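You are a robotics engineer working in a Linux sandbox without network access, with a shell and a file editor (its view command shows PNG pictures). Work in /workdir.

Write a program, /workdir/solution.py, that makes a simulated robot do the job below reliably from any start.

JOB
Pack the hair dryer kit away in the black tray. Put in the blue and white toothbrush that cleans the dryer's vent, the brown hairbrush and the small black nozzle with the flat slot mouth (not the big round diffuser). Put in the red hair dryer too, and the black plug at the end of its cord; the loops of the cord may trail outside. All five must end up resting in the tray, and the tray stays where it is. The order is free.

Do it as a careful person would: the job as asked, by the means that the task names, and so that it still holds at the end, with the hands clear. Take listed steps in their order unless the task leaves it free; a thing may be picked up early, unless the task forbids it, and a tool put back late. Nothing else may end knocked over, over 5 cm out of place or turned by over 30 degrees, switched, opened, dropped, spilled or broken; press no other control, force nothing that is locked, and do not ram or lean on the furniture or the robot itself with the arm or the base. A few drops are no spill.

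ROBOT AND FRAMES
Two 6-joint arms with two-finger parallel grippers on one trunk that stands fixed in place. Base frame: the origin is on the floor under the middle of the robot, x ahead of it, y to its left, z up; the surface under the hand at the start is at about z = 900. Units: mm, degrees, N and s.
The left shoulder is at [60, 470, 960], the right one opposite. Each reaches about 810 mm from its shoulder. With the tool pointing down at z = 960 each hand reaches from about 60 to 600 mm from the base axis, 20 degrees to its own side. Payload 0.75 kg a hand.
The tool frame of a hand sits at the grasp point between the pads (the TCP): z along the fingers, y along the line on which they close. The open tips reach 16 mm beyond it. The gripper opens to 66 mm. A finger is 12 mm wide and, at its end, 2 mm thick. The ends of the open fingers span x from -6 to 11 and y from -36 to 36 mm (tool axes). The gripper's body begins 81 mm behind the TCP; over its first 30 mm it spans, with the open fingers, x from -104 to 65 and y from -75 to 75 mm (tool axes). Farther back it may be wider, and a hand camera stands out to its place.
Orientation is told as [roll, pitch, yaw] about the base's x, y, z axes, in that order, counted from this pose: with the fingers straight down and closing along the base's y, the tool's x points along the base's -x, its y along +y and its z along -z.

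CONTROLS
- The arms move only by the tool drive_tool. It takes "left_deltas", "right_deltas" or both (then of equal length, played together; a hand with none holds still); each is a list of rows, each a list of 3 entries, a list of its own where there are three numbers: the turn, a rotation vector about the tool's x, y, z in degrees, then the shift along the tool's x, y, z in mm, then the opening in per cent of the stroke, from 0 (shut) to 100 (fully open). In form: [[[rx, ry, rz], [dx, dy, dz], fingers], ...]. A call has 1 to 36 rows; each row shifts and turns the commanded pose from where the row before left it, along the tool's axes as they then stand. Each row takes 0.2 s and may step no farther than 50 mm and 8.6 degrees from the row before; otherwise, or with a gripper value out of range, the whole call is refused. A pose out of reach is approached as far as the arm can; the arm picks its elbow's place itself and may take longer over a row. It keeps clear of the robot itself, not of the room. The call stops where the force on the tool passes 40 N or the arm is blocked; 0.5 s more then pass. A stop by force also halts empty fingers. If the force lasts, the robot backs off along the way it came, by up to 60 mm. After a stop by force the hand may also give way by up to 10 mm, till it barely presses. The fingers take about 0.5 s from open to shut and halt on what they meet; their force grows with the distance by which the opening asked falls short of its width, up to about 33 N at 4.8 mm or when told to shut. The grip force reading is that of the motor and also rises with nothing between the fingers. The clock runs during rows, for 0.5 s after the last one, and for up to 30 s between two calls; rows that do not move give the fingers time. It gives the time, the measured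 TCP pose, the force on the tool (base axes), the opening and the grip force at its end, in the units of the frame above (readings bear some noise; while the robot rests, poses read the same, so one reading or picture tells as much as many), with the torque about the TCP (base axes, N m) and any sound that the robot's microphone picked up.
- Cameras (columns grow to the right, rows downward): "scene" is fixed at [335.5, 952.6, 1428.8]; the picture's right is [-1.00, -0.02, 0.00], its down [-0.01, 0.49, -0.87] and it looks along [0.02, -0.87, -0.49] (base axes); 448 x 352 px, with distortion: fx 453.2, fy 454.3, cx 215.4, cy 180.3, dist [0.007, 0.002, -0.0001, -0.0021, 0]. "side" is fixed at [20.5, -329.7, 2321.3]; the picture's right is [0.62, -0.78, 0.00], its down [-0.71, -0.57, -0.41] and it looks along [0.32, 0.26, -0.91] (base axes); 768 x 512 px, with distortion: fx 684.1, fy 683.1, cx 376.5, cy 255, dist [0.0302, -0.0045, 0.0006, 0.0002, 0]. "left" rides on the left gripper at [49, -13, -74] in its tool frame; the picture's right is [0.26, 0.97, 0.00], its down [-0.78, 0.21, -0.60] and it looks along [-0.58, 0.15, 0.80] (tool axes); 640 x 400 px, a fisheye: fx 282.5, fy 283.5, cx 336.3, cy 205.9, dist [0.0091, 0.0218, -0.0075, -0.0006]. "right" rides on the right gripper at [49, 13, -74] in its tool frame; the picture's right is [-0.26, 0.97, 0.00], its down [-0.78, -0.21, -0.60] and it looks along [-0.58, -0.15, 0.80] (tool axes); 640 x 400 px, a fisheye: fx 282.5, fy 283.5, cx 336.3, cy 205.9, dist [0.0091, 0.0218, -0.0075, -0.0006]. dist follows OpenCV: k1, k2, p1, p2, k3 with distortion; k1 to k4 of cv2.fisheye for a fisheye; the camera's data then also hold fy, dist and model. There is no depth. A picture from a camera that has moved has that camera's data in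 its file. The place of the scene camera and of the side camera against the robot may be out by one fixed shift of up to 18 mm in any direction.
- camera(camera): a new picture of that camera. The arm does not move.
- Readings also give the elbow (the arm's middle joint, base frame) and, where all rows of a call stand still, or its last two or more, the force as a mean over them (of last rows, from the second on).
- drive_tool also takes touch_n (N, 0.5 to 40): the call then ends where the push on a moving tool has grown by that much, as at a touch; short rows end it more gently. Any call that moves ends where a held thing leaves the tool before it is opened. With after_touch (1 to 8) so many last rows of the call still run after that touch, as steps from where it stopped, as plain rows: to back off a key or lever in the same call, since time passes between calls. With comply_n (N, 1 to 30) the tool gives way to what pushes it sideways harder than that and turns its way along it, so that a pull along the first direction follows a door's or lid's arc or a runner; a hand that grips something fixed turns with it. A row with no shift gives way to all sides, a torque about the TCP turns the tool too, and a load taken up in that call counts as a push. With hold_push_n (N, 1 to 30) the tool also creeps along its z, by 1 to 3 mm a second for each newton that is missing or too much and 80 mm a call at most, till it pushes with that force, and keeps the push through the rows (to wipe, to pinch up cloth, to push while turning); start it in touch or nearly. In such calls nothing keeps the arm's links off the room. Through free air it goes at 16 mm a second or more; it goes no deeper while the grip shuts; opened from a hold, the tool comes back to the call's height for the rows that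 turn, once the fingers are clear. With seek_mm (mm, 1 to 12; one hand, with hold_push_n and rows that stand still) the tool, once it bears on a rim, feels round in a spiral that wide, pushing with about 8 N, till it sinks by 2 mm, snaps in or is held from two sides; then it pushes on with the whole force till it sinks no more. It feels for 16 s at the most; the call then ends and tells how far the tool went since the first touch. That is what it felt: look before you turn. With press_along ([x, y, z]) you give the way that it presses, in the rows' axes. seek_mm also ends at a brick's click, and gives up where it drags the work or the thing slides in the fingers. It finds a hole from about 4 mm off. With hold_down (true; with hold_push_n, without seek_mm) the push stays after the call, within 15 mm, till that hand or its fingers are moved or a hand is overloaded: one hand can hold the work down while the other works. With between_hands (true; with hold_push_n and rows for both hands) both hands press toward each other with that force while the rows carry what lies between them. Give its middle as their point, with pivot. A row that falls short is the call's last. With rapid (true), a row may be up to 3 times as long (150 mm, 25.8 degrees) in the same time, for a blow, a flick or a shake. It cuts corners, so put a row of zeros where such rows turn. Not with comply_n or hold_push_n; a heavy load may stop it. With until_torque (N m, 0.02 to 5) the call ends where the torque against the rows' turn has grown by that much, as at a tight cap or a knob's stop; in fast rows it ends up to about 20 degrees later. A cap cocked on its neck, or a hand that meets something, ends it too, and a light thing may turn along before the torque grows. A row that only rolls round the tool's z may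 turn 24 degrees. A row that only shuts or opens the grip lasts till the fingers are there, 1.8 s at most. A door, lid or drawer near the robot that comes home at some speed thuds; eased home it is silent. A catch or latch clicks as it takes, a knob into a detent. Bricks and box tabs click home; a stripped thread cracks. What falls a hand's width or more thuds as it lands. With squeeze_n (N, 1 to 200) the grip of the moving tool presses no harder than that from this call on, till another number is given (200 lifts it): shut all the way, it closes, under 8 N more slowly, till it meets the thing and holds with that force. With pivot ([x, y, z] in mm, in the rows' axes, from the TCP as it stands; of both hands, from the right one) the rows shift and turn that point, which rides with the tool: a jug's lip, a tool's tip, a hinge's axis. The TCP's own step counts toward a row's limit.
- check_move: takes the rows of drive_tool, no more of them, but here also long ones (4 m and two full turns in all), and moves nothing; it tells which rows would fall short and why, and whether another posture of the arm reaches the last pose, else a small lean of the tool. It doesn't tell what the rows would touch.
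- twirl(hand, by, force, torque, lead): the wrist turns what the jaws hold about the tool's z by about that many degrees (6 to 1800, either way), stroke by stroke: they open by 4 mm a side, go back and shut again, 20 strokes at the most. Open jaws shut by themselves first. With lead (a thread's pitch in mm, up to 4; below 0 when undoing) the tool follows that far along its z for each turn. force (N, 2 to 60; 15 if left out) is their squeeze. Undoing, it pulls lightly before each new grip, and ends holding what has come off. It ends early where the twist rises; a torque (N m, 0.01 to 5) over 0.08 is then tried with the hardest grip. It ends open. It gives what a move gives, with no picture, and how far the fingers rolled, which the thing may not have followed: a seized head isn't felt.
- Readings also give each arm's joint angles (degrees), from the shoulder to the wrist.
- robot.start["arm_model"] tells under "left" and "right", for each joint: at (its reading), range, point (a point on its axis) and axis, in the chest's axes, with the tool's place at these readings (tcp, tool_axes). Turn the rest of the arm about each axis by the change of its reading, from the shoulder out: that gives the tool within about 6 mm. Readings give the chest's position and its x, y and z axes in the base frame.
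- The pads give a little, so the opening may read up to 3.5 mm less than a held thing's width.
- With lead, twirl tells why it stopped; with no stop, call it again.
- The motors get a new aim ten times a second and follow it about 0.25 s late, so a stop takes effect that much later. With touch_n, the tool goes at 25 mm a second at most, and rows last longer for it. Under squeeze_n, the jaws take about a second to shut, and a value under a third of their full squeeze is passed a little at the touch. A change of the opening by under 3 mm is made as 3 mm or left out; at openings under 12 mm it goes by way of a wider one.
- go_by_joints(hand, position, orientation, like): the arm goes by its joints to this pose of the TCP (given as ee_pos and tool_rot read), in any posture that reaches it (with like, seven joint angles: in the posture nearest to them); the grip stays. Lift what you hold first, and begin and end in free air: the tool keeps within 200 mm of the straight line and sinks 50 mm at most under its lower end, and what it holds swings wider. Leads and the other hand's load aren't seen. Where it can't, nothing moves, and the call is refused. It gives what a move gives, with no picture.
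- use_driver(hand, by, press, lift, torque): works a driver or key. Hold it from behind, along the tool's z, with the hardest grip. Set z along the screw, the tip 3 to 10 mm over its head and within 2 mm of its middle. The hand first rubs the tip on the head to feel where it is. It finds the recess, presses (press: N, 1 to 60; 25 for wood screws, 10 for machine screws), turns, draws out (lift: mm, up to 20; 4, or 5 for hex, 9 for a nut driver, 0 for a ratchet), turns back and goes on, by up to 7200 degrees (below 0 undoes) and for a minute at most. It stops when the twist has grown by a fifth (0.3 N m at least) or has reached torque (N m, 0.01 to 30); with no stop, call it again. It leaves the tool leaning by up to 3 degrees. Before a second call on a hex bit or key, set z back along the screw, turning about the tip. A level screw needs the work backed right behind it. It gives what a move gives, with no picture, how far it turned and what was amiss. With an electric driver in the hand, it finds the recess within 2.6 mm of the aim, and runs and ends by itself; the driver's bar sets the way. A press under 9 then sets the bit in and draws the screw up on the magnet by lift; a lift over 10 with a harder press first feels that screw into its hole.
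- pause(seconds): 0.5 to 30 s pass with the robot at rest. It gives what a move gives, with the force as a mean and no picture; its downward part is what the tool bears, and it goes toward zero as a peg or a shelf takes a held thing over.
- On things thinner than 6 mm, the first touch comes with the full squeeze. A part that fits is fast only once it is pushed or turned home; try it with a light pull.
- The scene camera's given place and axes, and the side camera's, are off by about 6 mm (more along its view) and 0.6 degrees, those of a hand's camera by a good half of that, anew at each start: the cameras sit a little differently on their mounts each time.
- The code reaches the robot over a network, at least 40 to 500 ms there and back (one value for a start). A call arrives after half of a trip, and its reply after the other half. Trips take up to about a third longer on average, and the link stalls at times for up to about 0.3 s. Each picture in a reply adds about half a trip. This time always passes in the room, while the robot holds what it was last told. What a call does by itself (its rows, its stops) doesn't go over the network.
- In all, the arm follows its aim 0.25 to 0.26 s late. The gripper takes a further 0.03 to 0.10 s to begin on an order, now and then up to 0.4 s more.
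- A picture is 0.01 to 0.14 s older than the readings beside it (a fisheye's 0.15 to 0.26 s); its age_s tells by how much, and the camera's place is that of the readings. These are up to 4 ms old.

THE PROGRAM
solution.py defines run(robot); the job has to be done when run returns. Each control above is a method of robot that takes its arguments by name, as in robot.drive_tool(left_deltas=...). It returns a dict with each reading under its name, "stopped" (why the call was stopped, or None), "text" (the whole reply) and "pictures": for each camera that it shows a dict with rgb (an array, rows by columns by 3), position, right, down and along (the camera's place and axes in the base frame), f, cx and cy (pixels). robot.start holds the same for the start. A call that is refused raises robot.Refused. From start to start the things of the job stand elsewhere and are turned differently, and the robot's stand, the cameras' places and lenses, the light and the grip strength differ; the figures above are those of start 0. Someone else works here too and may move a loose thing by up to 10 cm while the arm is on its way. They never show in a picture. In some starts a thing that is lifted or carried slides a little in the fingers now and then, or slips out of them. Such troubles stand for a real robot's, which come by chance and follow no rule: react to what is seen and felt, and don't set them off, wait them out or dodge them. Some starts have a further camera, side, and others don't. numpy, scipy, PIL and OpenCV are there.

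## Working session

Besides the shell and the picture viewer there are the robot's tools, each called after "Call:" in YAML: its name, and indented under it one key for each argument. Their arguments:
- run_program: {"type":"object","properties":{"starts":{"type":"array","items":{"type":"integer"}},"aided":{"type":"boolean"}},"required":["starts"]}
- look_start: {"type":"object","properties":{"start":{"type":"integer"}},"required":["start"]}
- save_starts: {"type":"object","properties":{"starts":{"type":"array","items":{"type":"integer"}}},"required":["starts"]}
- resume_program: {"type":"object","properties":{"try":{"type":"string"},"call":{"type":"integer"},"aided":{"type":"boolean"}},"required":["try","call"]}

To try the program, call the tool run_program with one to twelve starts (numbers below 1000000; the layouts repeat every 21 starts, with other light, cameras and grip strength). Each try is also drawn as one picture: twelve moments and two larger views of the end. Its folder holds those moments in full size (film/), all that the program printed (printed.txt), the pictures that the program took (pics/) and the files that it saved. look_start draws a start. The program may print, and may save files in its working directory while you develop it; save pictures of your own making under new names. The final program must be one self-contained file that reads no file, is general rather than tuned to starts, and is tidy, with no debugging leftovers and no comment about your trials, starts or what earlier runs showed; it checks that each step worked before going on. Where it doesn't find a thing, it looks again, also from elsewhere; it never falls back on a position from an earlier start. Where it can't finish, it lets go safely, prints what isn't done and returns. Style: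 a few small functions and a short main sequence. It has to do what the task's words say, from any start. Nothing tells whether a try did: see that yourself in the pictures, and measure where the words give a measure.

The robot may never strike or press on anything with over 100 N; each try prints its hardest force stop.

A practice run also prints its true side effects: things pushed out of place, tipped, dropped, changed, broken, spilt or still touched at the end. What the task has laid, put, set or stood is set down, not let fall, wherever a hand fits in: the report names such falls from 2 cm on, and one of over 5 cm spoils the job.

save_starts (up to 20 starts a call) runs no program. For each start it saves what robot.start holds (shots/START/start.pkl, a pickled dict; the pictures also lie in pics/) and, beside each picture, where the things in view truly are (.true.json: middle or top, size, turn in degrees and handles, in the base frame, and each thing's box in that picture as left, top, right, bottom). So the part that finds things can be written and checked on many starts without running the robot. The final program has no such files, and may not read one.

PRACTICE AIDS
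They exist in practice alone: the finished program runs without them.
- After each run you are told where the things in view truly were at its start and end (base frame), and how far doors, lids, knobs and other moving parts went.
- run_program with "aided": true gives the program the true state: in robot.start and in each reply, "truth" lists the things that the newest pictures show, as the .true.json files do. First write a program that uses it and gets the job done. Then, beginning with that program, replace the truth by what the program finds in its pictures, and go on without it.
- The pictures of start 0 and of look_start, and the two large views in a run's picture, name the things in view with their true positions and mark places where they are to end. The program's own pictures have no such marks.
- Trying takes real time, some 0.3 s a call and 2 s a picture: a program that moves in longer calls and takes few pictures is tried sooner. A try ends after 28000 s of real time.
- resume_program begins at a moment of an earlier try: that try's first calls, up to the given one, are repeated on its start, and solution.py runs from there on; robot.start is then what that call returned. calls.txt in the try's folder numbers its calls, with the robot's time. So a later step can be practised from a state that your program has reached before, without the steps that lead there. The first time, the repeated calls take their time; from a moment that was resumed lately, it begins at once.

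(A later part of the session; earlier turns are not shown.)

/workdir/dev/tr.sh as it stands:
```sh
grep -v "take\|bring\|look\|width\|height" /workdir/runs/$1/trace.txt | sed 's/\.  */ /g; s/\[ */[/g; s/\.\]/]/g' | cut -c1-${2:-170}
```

Call:
run_program:
  starts: [149,150,151,153,155,156,157,158,159,164,166,167]
  aided: true

```text
start 149: the program ran to its end; ended at 678 s after 340 calls; force stops 0; side effects: none; picture: runs/016_start149/film.png
truly, at the start (base frame, mm): toothbrush middle [544.0, 228.0, 908.0], turned 3.0 degrees; accessory tray middle [470.0, 30.0, 910.0], turned -90.0 degrees; hairbrush middle [488.0, 430.0, 920.0], turned -56.0 degrees; concentrator nozzle middle [342.0, 232.0, 928.0], turned -19.0 degrees; hair dryer plug middle [376.0, -140.0, 909.0], turned 92.0 degrees; hair dryer middle [600.0, -436.0, 921.0], turned 130.0 degrees; hair dryer cord middle [440.0, -316.0, 905.0]
truly, at the end (base frame, mm): toothbrush middle [506.0, 119.0, 912.0], turned 0.0 degrees; accessory tray middle [467.0, 28.0, 910.0], turned -90.0 degrees; hairbrush middle [392.0, 31.0, 924.0], turned 121.0 degrees; concentrator nozzle middle [358.0, -35.0, 932.0], turned 122.0 degrees; hair dryer plug middle [340.0, -86.0, 914.0], turned 89.0 degrees; hair dryer middle [532.0, 0.0, 932.0], turned -100.0 degrees; hair dryer cord middle [429.0, -274.0, 910.0]; outlet switch middle [646.0, 595.0, 1017.0], turned to -12.0 degrees (shut -12.0, open 12.0)
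truly, parts that move: hair dryer switch slides from 0 (shut) to 22 (open) mm: 0 at the start, 0 to 0 on the way, 0 at the end; outlet switch turns from -12 (shut) to 12 (open) degrees: -12 at the start, -12 to -12 on the way, -12 at the end; right grey cupboard door turns from 0 (shut) to 108 (open) degrees: 0 at the start, 0 to 0 on the way, 0 at the end; fan wheel turns from 0 (shut) to 360 (open) degrees: 0 at the start, 0 to 0.9 on the way, 0.5 at the end
Trying again: the left arm stopped: stopped in row 3 (left hand): the held thing left the tool; the commanded pose is now the measured one.
Done: all five things lie in the tray.

start 150: the program ran to its end; ended at 641 s after 333 calls; force stops 0; side effects: none; picture: runs/016_start150/film.png
truly, at the start (base frame, mm): toothbrush middle [581.0, 319.0, 908.0], turned -81.0 degrees; accessory tray middle [470.0, 30.0, 910.0], turned -90.0 degrees; hairbrush middle [369.0, 388.0, 920.0], turned 29.0 degrees; concentrator nozzle middle [340.0, 236.0, 928.0], turned -151.0 degrees; hair dryer plug middle [376.0, -140.0, 909.0], turned 92.0 degrees; hair dryer middle [600.0, -436.0, 921.0], turned 130.0 degrees; comb middle [400.0, 950.0, 902.0], turned -90.0 degrees; hair dryer cord middle [441.0, -316.0, 905.0]; outlet switch middle [646.0, 595.0, 1017.0], turned to -12.0 degrees (shut -12.0, open 12.0); diffuser middle [700.0, 850.0, 939.0], turned -90.0 degrees
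truly, at the end (base frame, mm): toothbrush middle [372.0, 50.0, 912.0], turned -58.0 degrees; accessory tray middle [470.0, 30.0, 910.0], turned -90.0 degrees; hairbrush middle [512.0, 105.0, 924.0], turned -9.0 degrees; concentrator nozzle middle [352.0, -19.0, 932.0], turned 140.0 degrees; hair dryer plug middle [337.0, -76.0, 912.0], turned 103.0 degrees; hair dryer middle [491.0, -26.0, 930.0], turned -110.0 degrees; hair dryer cord middle [391.0, -260.0, 909.0]; outlet switch middle [646.0, 595.0, 1017.0], turned to -12.0 degrees (shut -12.0, open 12.0)
truly, parts that move: outlet switch turns from -12 (shut) to 12 (open) degrees: -12 at the start, -12 to -12 on the way, -12 at the end; hair dryer switch slides from 0 (shut) to 22 (open) mm: 0 at the start, 0 to 0 on the way, 0 at the end; right grey cupboard door turns from 0 (shut) to 108 (open) degrees: 0 at the start, 0 to 0 on the way, 0 at the end; fan wheel turns from 0 (shut) to 360 (open) degrees: -1 at the start, -1.4 to -1 on the way, -1.4 at the end; middle yellow cupboard door turns from 0 (shut) to 108 (open) degrees: 0 at the start, 0 to 0 on the way, 0 at the end
Trying again: the left arm stopped: stopped in row 7 (left hand): the held thing left the tool; the commanded pose is now the measured one.
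Done: all five things lie in the tray.

start 151: the program ran to its end; ended at 758 s after 411 calls; force stops 0; side effects: none; picture: runs/016_start151/film.png
truly, at the start (base frame, mm): toothbrush middle [575.0, 280.0, 908.0], turned 27.0 degrees; accessory tray middle [567.0, 79.0, 910.0], turned -89.0 degrees; hairbrush middle [501.0, 498.0, 920.0], turned -106.0 degrees; concentrator nozzle middle [419.0, 275.0, 928.0], turned 0.0 degrees; hair dryer plug middle [426.0, -90.0, 909.0], turned 92.0 degrees; hair dryer middle [650.0, -386.0, 921.0], turned 130.0 degrees; comb middle [450.0, 1000.0, 902.0], turned -90.0 degrees; hair dryer cord middle [490.0, -266.0, 905.0]; outlet switch middle [696.0, 645.0, 1017.0], turned to -12.0 degrees (shut -12.0, open 12.0)
truly, at the end (base frame, mm): toothbrush middle [423.0, 76.0, 912.0], turned -98.0 degrees; accessory tray middle [567.0, 79.0, 910.0], turned -89.0 degrees; hairbrush middle [616.0, 151.0, 924.0], turned -10.0 degrees; concentrator nozzle middle [476.0, 106.0, 932.0], turned -59.0 degrees; hair dryer plug middle [461.0, 3.0, 913.0], turned 79.0 degrees; hair dryer middle [580.0, 24.0, 930.0], turned -108.0 degrees; hair dryer cord middle [487.0, -211.0, 909.0]; outlet switch middle [696.0, 645.0, 1017.0], turned to -12.0 degrees (shut -12.0, open 12.0)
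truly, parts that move: outlet switch turns from -12 (shut) to 12 (open) degrees: -12 at the start, -12 to -12 on the way, -12 at the end; fan wheel turns from 0 (shut) to 360 (open) degrees: 0 at the start, -1 to 0.6 on the way, 0.6 at the end; hair dryer switch slides from 0 (shut) to 22 (open) mm: 0 at the start, 0 to 0 on the way, 0 at the end
Trying again: the nozzle is not where it was.
Done: all five things lie in the tray.

start 153: the program ran to its end; ended at 1349 s after 685 calls; force stops 0; side effects: none; picture: runs/016_start153/film.png
truly, at the start (base frame, mm): toothbrush middle [585.0, 340.0, 908.0], turned -16.0 degrees; accessory tray middle [520.0, 130.0, 910.0], turned -90.0 degrees; hairbrush middle [432.0, 483.0, 920.0], turned 150.0 degrees; concentrator nozzle middle [372.0, 344.0, 928.0], turned 4.0 degrees; hair dryer plug middle [426.0, -40.0, 909.0], turned 92.0 degrees; hair dryer middle [650.0, -336.0, 921.0], turned 130.0 degrees; hair dryer cord middle [491.0, -216.0, 905.0]; comb middle [450.0, 1050.0, 902.0], turned -90.0 degrees
truly, at the end (base frame, mm): toothbrush middle [424.0, 168.0, 912.0], turned -60.0 degrees; accessory tray middle [522.0, 130.0, 910.0], turned -90.0 degrees; hairbrush middle [580.0, 211.0, 924.0], turned -9.0 degrees; concentrator nozzle middle [409.0, 119.0, 932.0], turned 149.0 degrees; hair dryer plug middle [382.0, 52.0, 913.0], turned 103.0 degrees; hair dryer middle [537.0, 84.0, 930.0], turned -113.0 degrees; outlet switch middle [696.0, 695.0, 1017.0], turned to -12.0 degrees (shut -12.0, open 12.0)
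truly, parts that move: outlet switch turns from -12 (shut) to 12 (open) degrees: -12 at the start, -12 to -12 on the way, -12 at the end; hair dryer switch slides from 0 (shut) to 22 (open) mm: 0 at the start, 0 to 0 on the way, 0 at the end; fan wheel turns from 0 (shut) to 360 (open) degrees: -2 at the start, -2 to 0.1 on the way, 0 at the end; middle yellow cupboard door turns from 0 (shut) to 108 (open) degrees: 0 at the start, 0 to 0 on the way, 0 at the end
Trying again: the toothbrush is not in the fingers.
Done: all five things lie in the tray.

start 155: the program ran to its end; ended at 754 s after 394 calls; force stops 0; side effects: none; picture: runs/016_start155/film.png
truly, at the start (base frame, mm): toothbrush middle [566.0, 301.0, 908.0], turned 9.0 degrees; accessory tray middle [520.0, 130.0, 910.0], turned -90.0 degrees; hairbrush middle [592.0, 493.0, 920.0], turned -93.0 degrees; concentrator nozzle middle [372.0, 342.0, 928.0], turned -166.0 degrees; hair dryer plug middle [426.0, -40.0, 909.0], turned 92.0 degrees; hair dryer middle [650.0, -336.0, 921.0], turned 130.0 degrees; hair dryer cord middle [491.0, -216.0, 905.0]
truly, at the end (base frame, mm): toothbrush middle [456.0, 232.0, 912.0], turned 0.0 degrees; accessory tray middle [520.0, 131.0, 910.0], turned -90.0 degrees; hairbrush middle [576.0, 192.0, 924.0], turned -11.0 degrees; concentrator nozzle middle [402.0, 168.0, 932.0], turned -59.0 degrees; hair dryer plug middle [384.0, 66.0, 913.0], turned 91.0 degrees; hair dryer middle [511.0, 81.0, 930.0], turned -109.0 degrees; outlet switch middle [696.0, 695.0, 1017.0], turned to -12.0 degrees (shut -12.0, open 12.0)
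truly, parts that move: outlet switch turns from -12 (shut) to 12 (open) degrees: -12 at the start, -12 to -12 on the way, -12 at the end; hair dryer switch slides from 0 (shut) to 22 (open) mm: 0 at the start, 0 to 0 on the way, 0 at the end; fan wheel turns from 0 (shut) to 360 (open) degrees: -4.6 at the start, -4.8 to -3.3 on the way, -4 at the end; middle yellow cupboard door turns from 0 (shut) to 108 (open) degrees: 0 at the start, 0 to 0 on the way, 0 at the end
Done: all five things lie in the tray.

start 156: the program ran to its end; ended at 680 s after 327 calls; force stops 0; side effects: none; picture: runs/016_start156/film.png
truly, at the start (base frame, mm): toothbrush middle [657.0, 277.0, 908.0], turned -172.0 degrees; accessory tray middle [520.0, 80.0, 910.0], turned -90.0 degrees; hairbrush middle [579.0, 412.0, 920.0], turned 5.0 degrees; concentrator nozzle middle [404.0, 272.0, 928.0], turned 103.0 degrees; hair dryer plug middle [426.0, -90.0, 909.0], turned 92.0 degrees; hair dryer middle [650.0, -386.0, 921.0], turned 130.0 degrees; hair dryer cord middle [491.0, -266.0, 905.0]
truly, at the end (base frame, mm): toothbrush middle [392.0, 96.0, 912.0], turned -110.0 degrees; accessory tray middle [520.0, 80.0, 910.0], turned -90.0 degrees; hairbrush middle [578.0, 160.0, 924.0], turned -9.0 degrees; concentrator nozzle middle [429.0, 54.0, 932.0], turned 61.0 degrees; hair dryer plug middle [395.0, -2.0, 913.0], turned 103.0 degrees; hair dryer middle [535.0, 42.0, 930.0], turned -107.0 degrees; hair dryer cord middle [455.0, -192.0, 909.0]; outlet switch middle [696.0, 645.0, 1017.0], turned to -12.0 degrees (shut -12.0, open 12.0)
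truly, parts that move: hair dryer switch slides from 0 (shut) to 22 (open) mm: 0 at the start, 0 to 0 on the way, 0 at the end; outlet switch turns from -12 (shut) to 12 (open) degrees: -12 at the start, -12 to -12 on the way, -12 at the end; fan wheel turns from 0 (shut) to 360 (open) degrees: -2.9 at the start, -2.9 to -2.2 on the way, -2.3 at the end
Done: all five things lie in the tray.

start 157: the program ran to its end; ended at 760 s after 373 calls; force stops 0; side effects: none; picture: runs/016_start157/film.png
truly, at the start (base frame, mm): toothbrush middle [632.0, 270.0, 908.0], turned 163.0 degrees; accessory tray middle [520.0, 80.0, 910.0], turned -90.0 degrees; hairbrush middle [381.0, 432.0, 920.0], turned 46.0 degrees; concentrator nozzle middle [484.0, 272.0, 928.0], turned 120.0 degrees; hair dryer plug middle [426.0, -90.0, 909.0], turned 92.0 degrees; hair dryer middle [650.0, -386.0, 921.0], turned 130.0 degrees; comb middle [450.0, 1000.0, 902.0], turned -90.0 degrees; hair dryer cord middle [490.0, -266.0, 905.0]; outlet switch middle [696.0, 645.0, 1017.0], turned to -12.0 degrees (shut -12.0, open 12.0)
truly, at the end (base frame, mm): toothbrush middle [578.0, 169.0, 912.0], turned -179.0 degrees; accessory tray middle [520.0, 80.0, 910.0], turned -90.0 degrees; hairbrush middle [480.0, 139.0, 924.0], turned 180.0 degrees; concentrator nozzle middle [410.0, 65.0, 932.0], turned 39.0 degrees; hair dryer plug middle [397.0, -8.0, 913.0], turned 88.0 degrees; hair dryer middle [556.0, 21.0, 931.0], turned -113.0 degrees; hair dryer cord middle [453.0, -211.0, 910.0]; outlet switch middle [696.0, 645.0, 1017.0], turned to -12.0 degrees (shut -12.0, open 12.0)
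truly, parts that move: outlet switch turns from -12 (shut) to 12 (open) degrees: -12 at the start, -12 to -12 on the way, -12 at the end; fan wheel turns from 0 (shut) to 360 (open) degrees: 0 at the start, -3.1 to 0 on the way, -3.1 at the end; hair dryer switch slides from 0 (shut) to 22 (open) mm: 0 at the start, 0 to 0 on the way, 0 at the end
Trying again: the toothbrush is not in the fingers.
Done: all five things lie in the tray.

start 158: the program ran to its end; ended at 677 s after 361 calls; force stops 0; side effects: none; picture: runs/016_start158/film.png
truly, at the start (base frame, mm): toothbrush middle [631.0, 320.0, 908.0], turned -11.0 degrees; accessory tray middle [447.0, 137.0, 910.0], turned 91.0 degrees; hairbrush middle [398.0, 476.0, 920.0], turned 23.0 degrees; concentrator nozzle middle [444.0, 331.0, 928.0], turned -83.0 degrees; hair dryer plug middle [426.0, -40.0, 909.0], turned 92.0 degrees; hair dryer middle [650.0, -336.0, 921.0], turned 130.0 degrees; hair dryer cord middle [491.0, -216.0, 905.0]
truly, at the end (base frame, mm): toothbrush middle [566.0, 145.0, 912.0], turned -68.0 degrees; accessory tray middle [447.0, 136.0, 910.0], turned 91.0 degrees; hairbrush middle [393.0, 216.0, 924.0], turned -169.0 degrees; concentrator nozzle middle [336.0, 114.0, 932.0], turned 0.0 degrees; hair dryer plug middle [305.0, 44.0, 913.0], turned 104.0 degrees; hair dryer middle [447.0, 85.0, 930.0], turned -112.0 degrees; fan wheel middle [425.0, 147.0, 943.0], turned to -1.4 degrees (shut 0.0, open 360.0); hair dryer cord middle [391.0, -144.0, 909.0]; outlet switch middle [696.0, 695.0, 1017.0], turned to -12.0 degrees (shut -12.0, open 12.0)
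truly, parts that move: outlet switch turns from -12 (shut) to 12 (open) degrees: -12 at the start, -12 to -12 on the way, -12 at the end; hair dryer switch slides from 0 (shut) to 22 (open) mm: 0 at the start, 0 to 0 on the way, 0 at the end; fan wheel turns from 0 (shut) to 360 (open) degrees: -1.4 at the start, -1.4 to -1.4 on the way, -1.4 at the end
Trying again: the nozzle is not where it was.
Done: all five things lie in the tray.

start 159: the program ran to its end; ended at 1558 s after 744 calls; force stops 0; side effects: tray was pushed out of place; picture: runs/016_start159/film.png
truly, at the start (base frame, mm): toothbrush middle [588.0, 359.0, 908.0], turned 11.0 degrees; accessory tray middle [520.0, 130.0, 910.0], turned -90.0 degrees; hairbrush middle [518.0, 559.0, 920.0], turned -53.0 degrees; concentrator nozzle middle [369.0, 315.0, 928.0], turned 178.0 degrees; hair dryer plug middle [426.0, -40.0, 909.0], turned 92.0 degrees; hair dryer middle [650.0, -336.0, 921.0], turned 130.0 degrees; comb middle [450.0, 1050.0, 902.0], turned -90.0 degrees; hair dryer cord middle [491.0, -216.0, 905.0]
truly, at the end (base frame, mm): toothbrush middle [636.0, 83.0, 912.0], turned -66.0 degrees; accessory tray middle [505.0, 46.0, 910.0], turned -76.0 degrees; hairbrush middle [446.0, 119.0, 924.0], turned -167.0 degrees; concentrator nozzle middle [379.0, 37.0, 932.0], turned 43.0 degrees; hair dryer plug middle [377.0, -16.0, 912.0], turned 109.0 degrees; hair dryer middle [516.0, 15.0, 930.0], turned -109.0 degrees; hair dryer cord middle [449.0, -199.0, 909.0]; outlet switch middle [696.0, 695.0, 1017.0], turned to -12.0 degrees (shut -12.0, open 12.0)
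truly, parts that move: outlet switch turns from -12 (shut) to 12 (open) degrees: -12 at the start, -12 to -12 on the way, -12 at the end; hair dryer switch slides from 0 (shut) to 22 (open) mm: 0 at the start, 0 to 0 on the way, 0 at the end; fan wheel turns from 0 (shut) to 360 (open) degrees: -0.7 at the start, -0.7 to 5.8 on the way, 3.8 at the end
Trying again: the toothbrush is not where it was.
Trying again: the fingers met something over the hairbrush.
Done: all five things lie in the tray.

start 164: the program ran to its end; ended at 765 s after 338 calls; force stops 0; side effects: none; picture: runs/016_start164/film.png
truly, at the start (base frame, mm): toothbrush middle [618.0, 285.0, 908.0], turned -154.0 degrees; accessory tray middle [520.0, 80.0, 910.0], turned -90.0 degrees; hairbrush middle [548.0, 437.0, 920.0], turned -4.0 degrees; concentrator nozzle middle [410.0, 303.0, 928.0], turned -7.0 degrees; hair dryer plug middle [426.0, -90.0, 909.0], turned 92.0 degrees; hair dryer middle [650.0, -386.0, 921.0], turned 130.0 degrees; hair dryer cord middle [491.0, -266.0, 905.0]
truly, at the end (base frame, mm): toothbrush middle [569.0, 181.0, 912.0], turned -179.0 degrees; accessory tray middle [519.0, 77.0, 910.0], turned -89.0 degrees; hairbrush middle [571.0, 129.0, 924.0], turned -10.0 degrees; concentrator nozzle middle [407.0, 167.0, 932.0], turned -146.0 degrees; hair dryer plug middle [392.0, -12.0, 912.0], turned 98.0 degrees; hair dryer middle [534.0, 21.0, 930.0], turned -111.0 degrees; hair dryer cord middle [445.0, -209.0, 909.0]; outlet switch middle [696.0, 645.0, 1017.0], turned to -12.0 degrees (shut -12.0, open 12.0)
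truly, parts that move: outlet switch turns from -12 (shut) to 12 (open) degrees: -12 at the start, -12 to -12 on the way, -12 at the end; hair dryer switch slides from 0 (shut) to 22 (open) mm: 0 at the start, 0 to 0 on the way, 0 at the end; fan wheel turns from 0 (shut) to 360 (open) degrees: -1.7 at the start, -1.7 to -0.7 on the way, -0.7 at the end
Done: all five things lie in the tray.

start 166: the program ran to its end; ended at 689 s after 314 calls; force stops 0; side effects: none; picture: runs/016_start166/film.png
truly, at the start (base frame, mm): toothbrush middle [514.0, 274.0, 908.0], turned -164.0 degrees; accessory tray middle [470.0, 30.0, 910.0], turned -90.0 degrees; hairbrush middle [420.0, 403.0, 920.0], turned 19.0 degrees; concentrator nozzle middle [292.0, 237.0, 928.0], turned -157.0 degrees; hair dryer plug middle [376.0, -140.0, 909.0], turned 92.0 degrees; hair dryer middle [600.0, -436.0, 921.0], turned 130.0 degrees; hair dryer cord middle [441.0, -316.0, 905.0]
truly, at the end (base frame, mm): toothbrush middle [502.0, 120.0, 912.0], turned 0.0 degrees; accessory tray middle [470.0, 30.0, 910.0], turned -90.0 degrees; hairbrush middle [390.0, 40.0, 924.0], turned 131.0 degrees; concentrator nozzle middle [352.0, -21.0, 932.0], turned 150.0 degrees; hair dryer plug middle [343.0, -84.0, 914.0], turned 92.0 degrees; hair dryer middle [544.0, 5.0, 930.0], turned -91.0 degrees; hair dryer cord middle [444.0, -274.0, 910.0]; outlet switch middle [646.0, 595.0, 1017.0], turned to -12.0 degrees (shut -12.0, open 12.0)
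truly, parts that move: hair dryer switch slides from 0 (shut) to 22 (open) mm: 0 at the start, 0 to 0 on the way, 0 at the end; fan wheel turns from 0 (shut) to 360 (open) degrees: 0 at the start, -1.3 to 0.1 on the way, -1.3 at the end; outlet switch turns from -12 (shut) to 12 (open) degrees: -12 at the start, -12 to -12 on the way, -12 at the end
Trying again: the plug is not where it was.
Trying again: the hairbrush is not where it was.
Done: all five things lie in the tray.

start 167: the program ran to its end; ended at 1446 s after 780 calls; force stops 0; side effects: tray was pushed out of place; picture: runs/016_start167/film.png
truly, at the start (base frame, mm): toothbrush middle [540.0, 321.0, 908.0], turned 161.0 degrees; accessory tray middle [448.0, 129.0, 910.0], turned -91.0 degrees; hairbrush middle [464.0, 475.0, 920.0], turned -39.0 degrees; concentrator nozzle middle [294.0, 344.0, 928.0], turned -60.0 degrees; hair dryer plug middle [376.0, -40.0, 909.0], turned 92.0 degrees; hair dryer middle [600.0, -336.0, 921.0], turned 130.0 degrees; hair dryer cord middle [441.0, -216.0, 905.0]
truly, at the end (base frame, mm): toothbrush middle [437.0, -56.0, 908.0], turned -45.0 degrees; accessory tray middle [568.0, 13.0, 910.0], turned 44.0 degrees; hairbrush middle [486.0, -10.0, 924.0], turned 125.0 degrees; concentrator nozzle middle [389.0, 159.0, 928.0], turned 35.0 degrees; hair dryer plug middle [652.0, -63.0, 914.0], turned 142.0 degrees; hair dryer middle [631.0, 35.0, 930.0], turned -33.0 degrees; outlet switch middle [646.0, 695.0, 1017.0], turned to -12.0 degrees (shut -12.0, open 12.0)
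truly, parts that move: hair dryer switch slides from 0 (shut) to 22 (open) mm: 0 at the start, 0 to 0 on the way, 0 at the end; outlet switch turns from -12 (shut) to 12 (open) degrees: -12 at the start, -12 to -12 on the way, -12 at the end; fan wheel turns from 0 (shut) to 360 (open) degrees: 1 at the start, 0.6 to 3 on the way, 0.6 at the end
Trying again: the fingers met something over the plug.
Trying again: the hairbrush is not where it was.
Trying again: the left arm stopped: stopped in row 1 (left hand): the held thing left the tool; the commanded pose is now the measured one.
Trying again: the left arm stopped: stopped in row 7 (left hand): the held thing left the tool; the commanded pose is now the measured one.
Trying again: the hair dryer is not where it was.
Not done: not seen in the tray: plug, hair dryer, hairbrush.
```

```bash
cd /workdir/dev; bash tr.sh 016_start159 170 | head -70
```

```text
survey [527.9 131.4   0 ] 2633 TRUE [520 130 0] [0.7  0.3  0.1 -2.9 -2.1  2.1 -0.4  0.1  0.3] [47.1 -11.3 -73.4] [-0.5  0.3 -0.3  1.2 -1.3  1.5  0.2 -0.1  0.3] [53.3  13.
   note hair dryer [686 -311 -60] TRUE [670 -311 -59] | 0.59 [686 -311 -60] 0.41 [714 -443 128] 0.34 [695 -324 -64]
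   note hairbrush [504 585 -54] TRUE [500 583 -53] | 0.64 [504 585 -54] 0.64 [504 585 -54] 0.28 [614 434 128]
   note toothbrush [572 357 10] TRUE [566 355 11] | 0.79 [572 357 10] 0.79 [572 357 10] 0.63 [559 354 -170]
   note nozzle [376 317 -2] TRUE [369 315 178] | 0.83 [376 317 -2] 0.83 [376 317 -2] 0.36 [378 316 30]
   note plug [436 -38 -178] TRUE [426 -40 -178] | 0.89 [436 -38 -178] 0.81 [436 -38 -180] 0.81 [436 -38 -180]
PLAN plug right 33.4 grasp [0 20.2 180 40 8 ] goal [398 71.3 190 ] [-130 -60 190]
   note plug [433 -38 -178] TRUE [426 -40 -178] | 0.86 [433 -38 -178] 0.82 [433 -38 -178] 0.24 [526 16 158]
   note plug [433 -39 -178] TRUE [426 -40 -178] | 0.81 [433 -39 -178] 0.81 [433 -39 -178] 0.25 [498 13 162]
   tray [527.5 131.7   0 ] 903 TRUE [520 130 0]
   note plug [397 65 176] TRUE [389 64 -180] | 0.46 [397 65 176] 0.43 [398 69 -176] 0.21 [467 -60 -178]
PLAN hair dryer right 39.3 grasp [0 35 0 40 28] goal [477.5  51.7  60 ] [-50 -80 60]
   note hair dryer [688 -317 -62] TRUE [670 -311 -59] | 0.68 [688 -317 -62] 0.68 [688 -317 -62] 0.22 [653 -258 124]
   note hair dryer [684 -314 -60] TRUE [670 -311 -59] | 0.55 [684 -314 -62] 0.55 [684 -314 -60] 0.17 [656 -259 116]
   tray [528.3 131 -0.2] 692 TRUE [520 130 0]
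   note hair dryer [478 56 54] TRUE [471 49 58] | 0.50 [478 56 54] 0.49 [476 55 54] 0.23 [529 3 60]
   note plug [398 65 170] TRUE [389 64 172] | 0.50 [398 65 170] 0.49 [397 65 170] 0.22 [463 -16 42]
PLAN hair dryer left 8.2 grasp [0 27.2   0 -5 -16 ] goal [498.2 101.1  64.8] [-30 -30 64.8]
   note hair dryer [476 49 56] TRUE [471 49 58] | 0.43 [476 49 56] 0.42 [480 49 60] 0.16 [470 24 -116]
   note hair dryer [481 47 64] TRUE [471 49 58] | 0.39 [457 63 32] 0.39 [481 47 64] 0.15 [489 5 -126]
   tray [527.2 131.6   0.1] 965 TRUE [520 130 0]
   note hair dryer [504 97 62] TRUE [495 99 61] | 0.59 [504 97 62] 0.58 [505 96 63] 0.15 [514 -42 0]
   note plug [392 78 -166] TRUE [383 75 -169] | 0.53 [392 78 -166] 0.35 [392 72 -180] 0.19 [457 87 10]
PLAN hairbrush left 18.6 grasp [-40 22.1 180 15 -4 ] goal [507.1 221.6 190.1] [-20 90 190.1]
   note hairbrush [505 585 -54] TRUE [500 583 -53] | 0.32 [505 585 -54] 0.32 [505 585 -54] 0.20 [487 610 130]
   note hairbrush [505 584 -54] TRUE [500 583 -53] | 0.37 [505 584 -54] 0.37 [505 584 -54] 0.23 [466 637 126]
   tray [498.3  97.1  -4.8] 116 TRUE [502 51 14]
   note hair dryer [488 24 66] TRUE [478 27 64] | 0.60 [488 24 66] 0.35 [496 6 78] 0.09 [556 -57 -90]
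   note hairbrush [510 224 -172] TRUE [501 221 -172] | 0.64 [510 224 -172] 0.64 [510 224 -172] 0.35 [536 228 14]
   note plug 0 TRUE [377 -17 -159] | 0.29 [335 34 -54] 0.25 [329 29 104] 0.22 [480 15 -130]
survey [508.3  52.1  14.2] 2124 TRUE [502 51 14] [0.8  0.2  0.1 -2.8 -2 2 -0.4  0.1  0.3] [47.4 -11.1 -74 ] [-0.3  0.2 -0.3  1.3 -1.1  1.6  0.1 -0.1  0.3] [53.4  13.9 -77
   note plug 0 TRUE [377 -17 -159] | 0.30 [455 -212 42] 0.30 [455 -212 42] 0.27 [454 -171 -112]
survey [507.6  51.8  14.3] 2149 TRUE [502 51 14] [0.9  0.2  0.1 -2.8 -1.9  2 -0.4  0.1  0.3] [47.4 -11.1 -73.9] [-0.2  0.2 -0.3  1.3 -1.1  1.6  0.2 -0.1  0.3] [53.2  14 -
   note plug 0 TRUE [377 -17 -159] | 0.30 [455 -210 42] 0.30 [455 -210 42] 0.27 [454 -170 -108]
survey [508.8  51.9  14.3] 2097 TRUE [502 51 14] [0.8  0.2  0.1 -2.8 -2 2.1 -0.4  0.1  0.3] [47 -11.3 -73.5] [-0.3  0.2 -0.3  1.4 -1.3  1.5  0.2 -0.2  0.3] [53.4  14 -77.
   note plug 0 TRUE [377 -17 -159] | 0.29 [455 -210 44] 0.29 [455 -210 44] 0.27 [454 -170 -110]
survey [507.8  51.8  14.3] 2145 TRUE [502 51 14] [0.9  0.1  0.2 -2.8 -2 2.1 -0.4  0.1  0.3] [47.3 -11.2 -73.8] [-0.3  0.1 -0.3  1.5 -1.1  1.4  0.3 -0.2  0.3] [53.3  13.8 
   note plug 0 TRUE [377 -17 -159] | 0.30 [454 -212 42] 0.30 [454 -212 42] 0.26 [454 -170 -112]
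survey [507.8  51 14.2] 2085 TRUE [502 51 14] [1 0.2  0.2 -2.9 -2.1  2.1 -0.4  0.1  0.3] [47.1 -11.2 -73.9] [-0.2  0.1 -0.3  1.4 -1.1  1.6  0.3 -0.2  0.3] [53.5  13.7 -77
   note plug [381 -19 -158] TRUE [377 -17 -159] | 0.42 [381 -19 -158] 0.29 [452 -212 42] 0.29 [452 -212 42]
PLAN toothbrush left 11.0 grasp [-50 17.4   0 35 0 ] goal [626.4 112 294.2] [130 30 294.2]
   note toothbrush [572 326 30] TRUE [573 327 28] | 0.99 [572 326 30] 0.79 [584 331 -154] 0.17 [576 351 12]
TROUBLE the toothbrush is not where it was
PLAN toothbrush left 11.7 grasp [-25 17.3   0 40 0 ] goal [626.4 112 294.2] [130 30 294.2]
   note toothbrush [574 326 28] TRUE [573 327 28] | 0.91 [574 326 28] 0.91 [574 326 28] 0.68 [572 324 -154]
   note toothbrush [575 326 28] TRUE [573 327 28] | 1.01 [575 326 28] 1.01 [575 326 28] 0.72 [568 322 -154]
   tray [508 51.4  14.2] 817 TRUE [502 51 14]
   note hair dryer [486 22 66] TRUE [478 27 64] | 0.56 [486 22 66] 0.56 [486 22 66] 0.09 [552 -23 -100]
   note hairbrush [506 221 -172] TRUE [501 221 -172] | 0.60 [506 221 -172] 0.59 [506 221 -172] 0.33 [536 226 10]
   note toothbrush [626 115 -66] TRUE [624 109 -66] | 0.88 [626 115 -66] 0.87 [626 115 -66] 0.66 [623 123 114]
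   note plug [382 -15 -162] TRUE [377 -17 -159] | 0.60 [382 -15 -162] 0.59 [384 -15 -164] 0.22 [419 -106 22]
PLAN nozzle left 5.4 grasp [0 20.5 180 0 -4 ] goal [377.1  38.9 224.2] [-130 20 224.2]
   note nozzle [378 316 -4] TRUE [369 315 178] | 0.84 [378 316 -4] 0.83 [377 316 -2] 0.83 [377 316 -2]
   note nozzle [380 316 -2] TRUE [369 315 178] | 0.84 [380 316 -2] 0.84 [380 316 -2] 0.84 [380 316 -2]
   tray [507.3  51 14.2] 856 TRUE [502 51 14]
   note hair dryer [486 23 66] TRUE [478 27 64] | 0.62 [486 23 66] 0.62 [486 23 66] 0.09 [556 -25 -106]
   note hairbrush [507 220 -170] TRUE [501 221 -172] | 0.55 [507 220 -170] 0.54 [507 220 -170] 0.32 [535 226 10]
   note toothbrush [626 111 -66] TRUE [624 109 -66] | 0.88 [626 111 -66] 0.88 [626 111 -66] 0.66 [621 122 116]
   note nozzle [381 43 -136] TRUE [377 41 44] | 0.61 [381 43 -136] 0.60 [381 43 -136] 0.59 [380 43 -136]
   note plug [382 -15 -162] TRUE [377 -17 -159] | 0.55 [382 -15 -162] 0.54 [382 -14 -160] 0.22 [418 -107 22]
PLAN hairbrush left 162.9 grasp [-40 22.5 180 5 -8 ] goal [475.5 135.8 194.2] [-10 90 194.2]
   note hairbrush [508 224 -174] TRUE [501 221 -172] | 0.50 [508 224 -174] 0.47 [507 222 -172] 0.33 [538 229 12]
   note hairbrush [507 223 -172] TRUE [501 221 -172] | 0.50 [507 223 -172] 0.50 [507 223 -172] 0.34 [539 228 12]
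TROUBLE the fingers met something over the hairbrush
   tray [510.8  46.2  13.6] 812 TRUE [505 46 14]
   note hair dryer [488 21 64] TRUE [481 25 64] | 0.62 [488 21 64] 0.61 [489 21 64] 0.09 [554 -23 -102]
   note hairbrush [508 222 -172] TRUE [501 221 -172] | 0.47 [507 222 -172] 0.47 [508 222 -172] 0.40 [457 141 20]
   note toothbrush [631 105 -68] TRUE [627 103 -66] | 0.88 [631 105 -68] 0.87 [630 105 -68] 0.67 [625 115 116]
   note nozzle [384 41 -138] TRUE [379 38 43] | 0.58 [384 41 -138] 0.58 [384 40 -138] 0.58 [384 40 -138]
   note plug [382 -13 -162] TRUE [377 -17 -161] | 0.55 [382 -13 -162] 0.53 [383 -15 -166] 0.23 [420 -111 20]
```

```bash
cd /workdir/dev; bash tr.sh 016_start167 170 | head -60
```

```text
survey [447.8 133.4  -0.2] 2573 TRUE [448 129 -1] [-0.4  0.4  0.1 -0.8  1.2 -0.2 -0 -0 -0 ] [46.7 -12 -74.9] [1.2  0.5 -0.5 -1.6 -1.1  0.6  0.2 -0.1  0.2] [54.9  13 -76.8
   note hair dryer [632 -305 -60] TRUE [620 -311 -59] | 0.59 [632 -305 -60] 0.46 [640 -312 -62] 0.42 [651 -436 124]
   note hairbrush [433 499 -40] TRUE [441 494 -39] | 0.73 [433 499 -40] 0.73 [433 499 -40] 0.32 [407 520 144]
   note toothbrush [565 317 162] TRUE [561 314 161] | 0.85 [565 317 162] 0.85 [565 317 162] 0.82 [565 316 162]
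   note nozzle [292 346 -60] TRUE [294 344 -60] | 0.96 [292 346 -60] 0.96 [292 346 -60] 0.96 [292 346 -60]
   note plug [381 -36 -176] TRUE [376 -40 -178] | 0.85 [381 -36 -176] 0.85 [381 -36 -176] 0.85 [381 -37 -178]
PLAN plug right 12.7 grasp [0 18.6 180 25 4 ] goal [327.5  63.9 189.8] [-120 -70 189.8]
   note plug [380 -36 -176] TRUE [376 -40 -178] | 0.72 [380 -36 -176] 0.72 [380 -36 -176] 0.25 [437 14 168]
   note plug [379 -36 -176] TRUE [376 -40 -178] | 0.78 [379 -36 -176] 0.78 [379 -36 -176] 0.29 [428 3 6]
   tray [448.5 133.4  -0.2] 943 TRUE [448 129 -1]
   note plug [327 53 -180] TRUE [323 52 -178] | 0.55 [327 53 -180] 0.42 [327 57 -172] 0.32 [273 55 -4]
PLAN hair dryer right 26.9 grasp [0 33.5  0 40 24 ] goal [418.3  93.5  59.8] [-30 -40 59.8]
   note hair dryer [633 -310 -60] TRUE [620 -311 -59] | 0.67 [633 -310 -60] 0.67 [634 -310 -60] 0.23 [601 -252 118]
   note hair dryer [632 -308 -60] TRUE [620 -311 -59] | 0.53 [632 -302 -54] 0.53 [632 -308 -60] 0.17 [605 -256 116]
   tray [448.1 132.9  -0.4] 885 TRUE [448 129 -1]
   note hair dryer [423 92 61] TRUE [423 84 63] | 0.46 [423 92 61] 0.46 [423 92 62] 0.11 [574 7 -82]
   note plug 0 TRUE [321 19 -170] | 0.26 [416 110 -60] 0.19 [385 -24 82] 0.18 [372 -42 -98]
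survey [447.6 133.8  -0.2] 2490 TRUE [448 129 -1] [-0.4  0.3  0 -0.8  1.3 -0.2  0 0 -0.1] [46.7 -11.9 -75 ] [1.3  0.5 -0.5 -1.6 -1.2  0.6  0.3 -0.1  0.2] [55.1  13.1 -77 
   note plug [323 18 -168] TRUE [321 19 -170] | 0.54 [323 18 -168] 0.30 [244 -475 80] 0.30 [244 -475 80]
PLAN plug left 113.0 grasp [0 14 0 0 0] goal [327.3  64.2 159.8] [-120 -70 159.8]
   note plug [324 23 -168] TRUE [321 19 -170] | 0.77 [324 23 -168] 0.76 [323 23 -166] 0.32 [241 20 80]
   note plug [323 23 -166] TRUE [321 19 -170] | 0.78 [323 23 -166] 0.66 [323 19 -174] 0.21 [391 -79 -48]
TROUBLE the fingers met something over the plug
   tray [446.7 125.1   1.7] 920 TRUE [447 120 1]
   note hair dryer [425 79 62] TRUE [421 79 61] | 0.59 [425 79 62] 0.50 [420 84 59] 0.07 [336 -4 -168]
   note plug [327 17 -160] TRUE [322 12 -164] | 0.63 [327 17 -160] 0.62 [327 15 -162] 0.23 [398 -103 -80]
PLAN hairbrush left 5.9 grasp [0 21.5 180 10 4 ] goal [454.3 205.4 351.7] [10 80 351.7]
   note hairbrush [434 499 -38] TRUE [441 494 -39] | 0.41 [434 499 -38] 0.41 [434 499 -38] 0.22 [414 518 152]
   note hairbrush [380 532 -38] TRUE [385 527 -40] | 0.64 [380 532 -38] 0.27 [364 544 154] 0.11 [438 507 -30]
TROUBLE the hairbrush is not where it was
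PLAN hairbrush left 5.9 grasp [0 21.5 180 10 4 ] goal [454.3 205.4 351.7] [10 80 351.7]
   note hairbrush [378 534 -40] TRUE [385 527 -40] | 0.41 [378 534 -40] 0.41 [378 534 -40] 0.20 [354 551 144]
   note hairbrush [378 534 -40] TRUE [385 527 -40] | 0.44 [378 534 -40] 0.44 [378 534 -40] 0.24 [348 558 140]
   tray [446.5 125.3   1.7] 857 TRUE [447 121 1]
   note hair dryer [423 80 62] TRUE [421 79 61] | 0.52 [423 80 62] 0.52 [423 80 62] 0.13 [362 56 -136]
   note hairbrush [449 206 -6] TRUE [456 201 -8] | 0.57 [449 206 -6] 0.57 [449 206 -6] 0.28 [425 210 170]
   note plug [327 16 -162] TRUE [322 13 -164] | 0.52 [327 16 -162] 0.52 [327 16 -162] 0.24 [276 5 8]
PLAN toothbrush left 3.6 grasp [0 14 180 0 0] goal [315.4 161.5 261.7] [-130 40 261.7]
   note toothbrush [566 318 162] TRUE [561 314 161] | 0.86 [566 318 162] 0.86 [564 318 162] 0.67 [577 314 -18]
   note toothbrush [564 318 162] TRUE [561 314 161] | 0.81 [564 318 162] 0.81 [565 318 162] 0.70 [578 313 -18]
TROUBLE the left arm stopped: stopped in row 1 (left hand): the held thing left the tool; the commanded pose is now the measured one
   tray [446.6 125.3   1.6] 758 TRUE [447 121 1]
   note hair dryer [424 79 62] TRUE [421 79 61] | 0.61 [424 79 62] 0.61 [424 79 62] 0.06 [377 -60 10]
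   note hairbrush [449 206 -6] TRUE [456 201 -8] | 0.72 [449 206 -6] 0.71 [449 206 -6] 0.38 [420 212 170]
   note toothbrush [569 316 164] TRUE [565 313 163] | 0.89 [569 316 164] 0.89 [570 316 164] 0.67 [581 313 -16]
   note plug [325 18 -158] TRUE [322 13 -164] | 0.50 [325 18 -158] 0.49 [326 18 -158] 0.22 [392 9 40]
PLAN toothbrush left 3.8 grasp [0 14 180 0 0] goal [315.6 161.6 261.6] [-130 40 261.6]
   note toothbrush [569 316 164] TRUE [565 313 163] | 0.88 [569 316 164] 0.88 [569 316 164] 0.66 [580 313 -16]
   note toothbrush [571 316 164] TRUE [565 313 163] | 0.81 [571 316 164] 0.81 [571 316 164] 0.72 [581 313 -16]
TROUBLE the left arm stopped: stopped in row 7 (left hand): the held thing left the tool; the commanded pose is now the measured one
   tray [446.5 125.6   1.7] 793 TRUE [447 121 1]
   note hair dryer [424 79 62] TRUE [421 79 61] | 0.61 [424 79 62] 0.60 [424 79 62] 0.10 [476 -22 -46]
   note hairbrush [449 206 -6] TRUE [456 201 -8] | 0.71 [449 206 -6] 0.70 [449 205 -6] 0.38 [424 211 170]
   note toothbrush [512 276 -179] TRUE [506 271 -180] | 0.80 [512 276 -179] 0.80 [512 276 -180] 0.68 [525 277 2]
   note plug [327 18 -160] TRUE [322 13 -164] | 0.54 [327 18 -160] 0.53 [328 16 -164] 0.24 [396 -102 -78]
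PLAN toothbrush left 116.4 grasp [0 15.7  0 10 0 ] goal [315.3 161.8 261.7] [-130 40 261.7]
   note toothbrush [511 277 -178] TRUE [506 271 -180] | 0.82 [511 277 -178] 0.81 [511 277 -179] 0.68 [524 278 2]
   note toothbrush [510 276 -178] TRUE [506 271 -180] | 0.81 [510 276 -178] 0.81 [511 276 -178] 0.65 [523 277 2]
   tray [494.9 104.1 -12.7] 369 TRUE [436 60 77]
   note hair dryer [455 14 110] TRUE [446 12 105] | 0.64 [455 14 110] 0.32 [444 -13 112] 0.17 [432 71 64]
```

```bash
cd /workdir/dev; grep -A45 "PLAN hairbrush left 18.6" ../runs/016_start159/trace.txt | cut -c1-130; echo; grep -A32 "PLAN toothbrush left 116" ../runs/016_start167/trace.txt | cut -c1-130
```

```text
PLAN hairbrush left 18.6 grasp [-40.   22.1 180.   15.   -4. ] goal [507.1 221.6 190.1] [-20.   90.  190.1]
   look 44 call 200 left [ 490.2  591.8 1022.6  125.9   14.3   -3. ]
   note hairbrush [505. 585. -54.] TRUE [500. 583. -53.] | 0.32 [505. 585. -54.] 0.32 [505. 585. -54.] 0.20 [487. 610. 130.]
   look 45 call 203 left [488.2 601.1 980.8 126.2  14.7  -3.7]
   note hairbrush [505. 584. -54.] TRUE [500. 583. -53.] | 0.37 [505. 584. -54.] 0.37 [505. 584. -54.] 0.23 [466. 637. 126.]
   take 32 [ 0.8  0.5  2.6  0.1  0.3 -0. ]
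   take 18 [-0.6  0.   0.7 -0.3  0.1 -0.1]
   take 7 [-0.   0.3 -1.2 -0.1 -0.1  0. ]
   take 0 [ 0.1 -1.  -0.1 -0.1 -0.2 -0. ]
   width 28.3
   height 36.0 2
   bring [481.3 616.  936.1] [ 1.5  0.8 -2.5  0.1  0.1  0.4] 28.3
   bring [481.3 616.  957.1] [-0.6 -1.2 -1.3 -0.   0.   0.2] 28.3
   bring [491.9 581.9 957.1] [-1.5  1.1 -0.2 -0.   0.3  0.3] 28.3
   bring [503.  545.3 957.1] [ 0.6  1.2 -0.9 -0.2  0.2 -0.2] 28.3
   bring [513.9 505.9 957.1] [-1.2 -1.1  0.5  0.3  0.1  0.1] 28.3
   bring [524.  464.1 957.1] [ 2.5 -0.5  5.1 -0.3  0.3 -0.6] 28.3
   bring [532.8 419.9 957.1] [-0.7  5.1  0.8  0.2  0.4 -0.2] 28.0
   bring [539.7 373.8 957.1] [-0.5 -1.1 -2.  -0.4  0.   0.5] 28.0
   bring [544.5 326.1 957.1] [ 1.9 -0.7  1.  -0.3  0.3  0. ] 28.0
   bring [546.8 277.5 957.1] [-0.5  0.6 -0.9 -0.1 -0.1  0.3] 28.0
   bring [546.5 228.5 957.1] [-1.4  1.8  1.  -0.   0.1  0.4] 28.0
   bring [546.5 228.5 946.1] [   1.2   -2.1   -0.4 -360.2   -0.3    0. ] 28.0
   bring [546.5 228.5 936.1] [   0.1   -2.    -2.3 -359.2   -0.    -0.4] 28.0
   bring [546.5 228.5 930.1] [  -0.5   -0.4    1.4 -360.2    0.    -0. ] 28.0
   bring [546.5 228.5 926.1] [  -1.2    0.7   -2.  -360.     0.1   -0.3] 28.0
   look 46 call 229 left [ 519.2  233.  1026.3    9.9   15.2   -4.1]
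   look 47 call 232 left [ 357.2  150.  1114.6   -9.5   20.9    0.1]
   look 48 call 235 left [ 457.   180.5 1088.9  -75.1   11.9   -0. ]
   look 49 call 238 left [ 447.4  212.9 1076.9 -130.2    0.1    9.6]
   look 50 call 241 left [ 486.1  262.  1089.9  -29.8   24.9   -0.6]
   tray [498.3  97.1  -4.8] 116 TRUE [502.  51.  14.]
   note hair dryer [488.  24.  66.] TRUE [478.  27.  64.] | 0.60 [488.  24.  66.] 0.35 [496.   6.  78.] 0.09 [556. -57. -90.]
   note hairbrush [ 510.  224. -172.] TRUE [ 501.  221. -172.] | 0.64 [ 510.  224. -172.] 0.64 [ 510.  224. -172.] 0.35 [536. 228.
   look 51 call 244 left [ 379.2   93.3 1028.4  -49.7   10.5    1. ]
   note plug 0 TRUE [ 377.  -17. -159.] | 0.29 [335.  34. -54.] 0.25 [329.  29. 104.] 0.22 [ 480.   15. -130.]
   look 52 call 247 left [ 248.6  382.  1171.4   -0.     5.3   -0.8]
   look 53 call 250 left [ 299.   380.3 1168.1   -0.3   27.9   -0.1]
   look 54 call 253 left [ 451.   372.1 1121.3    0.1   31.9    0.2]
   look 55 call 256 left [ 402.4  259.  1118.3   90.1    0.2   -0.1]
   look 56 call 259 left [ 329.1  149.6 1116.6   -9.9   14.8    0.7]
   look 57 call 263 right [ 249.3 -380.1 1169.3   -0.3    4.9   -0.5]
   look 58 call 266 right [ 299.6 -380.2 1171.2   -0.2   28.2    0.2]
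   look 59 call 269 right [ 451.9 -369.7 1119.5    0.    31.3   -0.2]
   look 60 call 272 right [ 399.3 -259.  1117.2  -89.9    0.3    0.5]
   look 61 call 275 right [ 329.3 -149.8 1118.    10.    14.9   -0.6]

PLAN toothbrush left 116.4 grasp [ 0.  15.7  0.  10.   0. ] goal [315.3 161.8 261.7] [-130.    40.   261.7]
   look 90 call 389 left [ 513.8  281.6 1021.4 -179.1   10.6    0.5]
   note toothbrush [ 511.  277. -178.] TRUE [ 506.  271. -180.] | 0.82 [ 511.  277. -178.] 0.81 [ 511.  277. -179.] 0.68 [524. 278
   look 91 call 392 left [ 524.7  277.6  973.5 -177.8   10.5   -0.3]
   note toothbrush [ 510.  276. -178.] TRUE [ 506.  271. -180.] | 0.81 [ 510.  276. -178.] 0.81 [ 511.  276. -178.] 0.65 [523. 277
   take 32 [ 0.2  0.5  0.8 -0.2  0.1  0.1]
   take 18 [-0.9 -1.4  1.7 -0.2 -0.3  0.1]
   take 7 [-0.1  0.2  2.7  0.1 -0.1  0.2]
   take 0 [ 0.8 -0.6  2.9  0.2 -0.3  0.2]
   take 0 [ 0.6 -0.5  2.6 -0.1 -0.5  0.4]
   take 0 [ 0.8 -0.4  3.2 -0.  -0.5  0. ]
   width 18.0
   height 38.0 2
   bring [510.7 273.  934.4] [-1.2  2.4 -7.4  0.3  0.6 -0.9] 18.1
   bring [510.7 273.  957.4] [-0.   1.6 -6.4  0.2  0.8 -0.9] 18.9
   bring [474.5 252.4 957.4] [-0.9  3.2 -6.4 -1.3  0.7 -0.6] 18.8
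   bring [440.  232.2 957.4] [-0.6 -0.   0.9 -0.4 -0.4  0.1] 19.3
   bring [407.  212.6 957.4] [-0.4 -2.2  0.1 -0.2 -0.2  0.2] 19.3
   bring [375.5 194.2 957.4] [-0.2 -1.  -0.4 -0.4  0.1 -0.1] 19.3
   bring [345.  177.2 957.4] [0.8 0.1 2.1 0.5 0.2 0.5] 19.6
   bring [315.3 161.8 957.4] [-0.5 -1.4  0.4  0.1 -0.4  0.1] 19.3
   bring [315.3 161.8 944.4] [  -0.6   -1.2    5.6 -360.3    0.5    0.4] 19.1
   bring [315.3 161.8 934.4] [   0.8   -0.4   -1.5 -360.     0.3    0.2] 18.4
   bring [315.3 161.8 928.4] [   0.3    0.2    1.  -359.9    0.1    0. ] 18.3
   bring [315.3 161.8 924.4] [   0.3   -0.1   -0.3 -360.    -0.1    0. ] 18.1
   look 92 call 417 left [ 321.4  177.5 1025.9  -97.2   10.     0.4]
   look 93 call 420 left [ 275.1  146.7 1110.2  -10.3   20.3   -0. ]
   look 94 call 423 left [ 377.5  176.4 1089.3  -74.9   11.9   -0.6]
   look 95 call 426 left [ 365.7  205.3 1078.8 -129.9   -0.1   10.2]
   look 96 call 429 left [ 405.5  255.1 1089.7  -30.3   24.9   -0.3]
   tray [494.9 104.1 -12.7] 369 TRUE [436.  60.  77.]
   note hair dryer [455.  14. 110.] TRUE [446.  12. 105.] | 0.64 [455.  14. 110.] 0.32 [444. -13. 112.] 0.17 [432.  71.  64.]
   note hairbrush [363.  99.  68.] TRUE [361.  89.  67.] | 0.48 [363.  99.  68.] 0.39 [ 433.  265. -114.] 0.33 [ 350.   64. -116.]
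```

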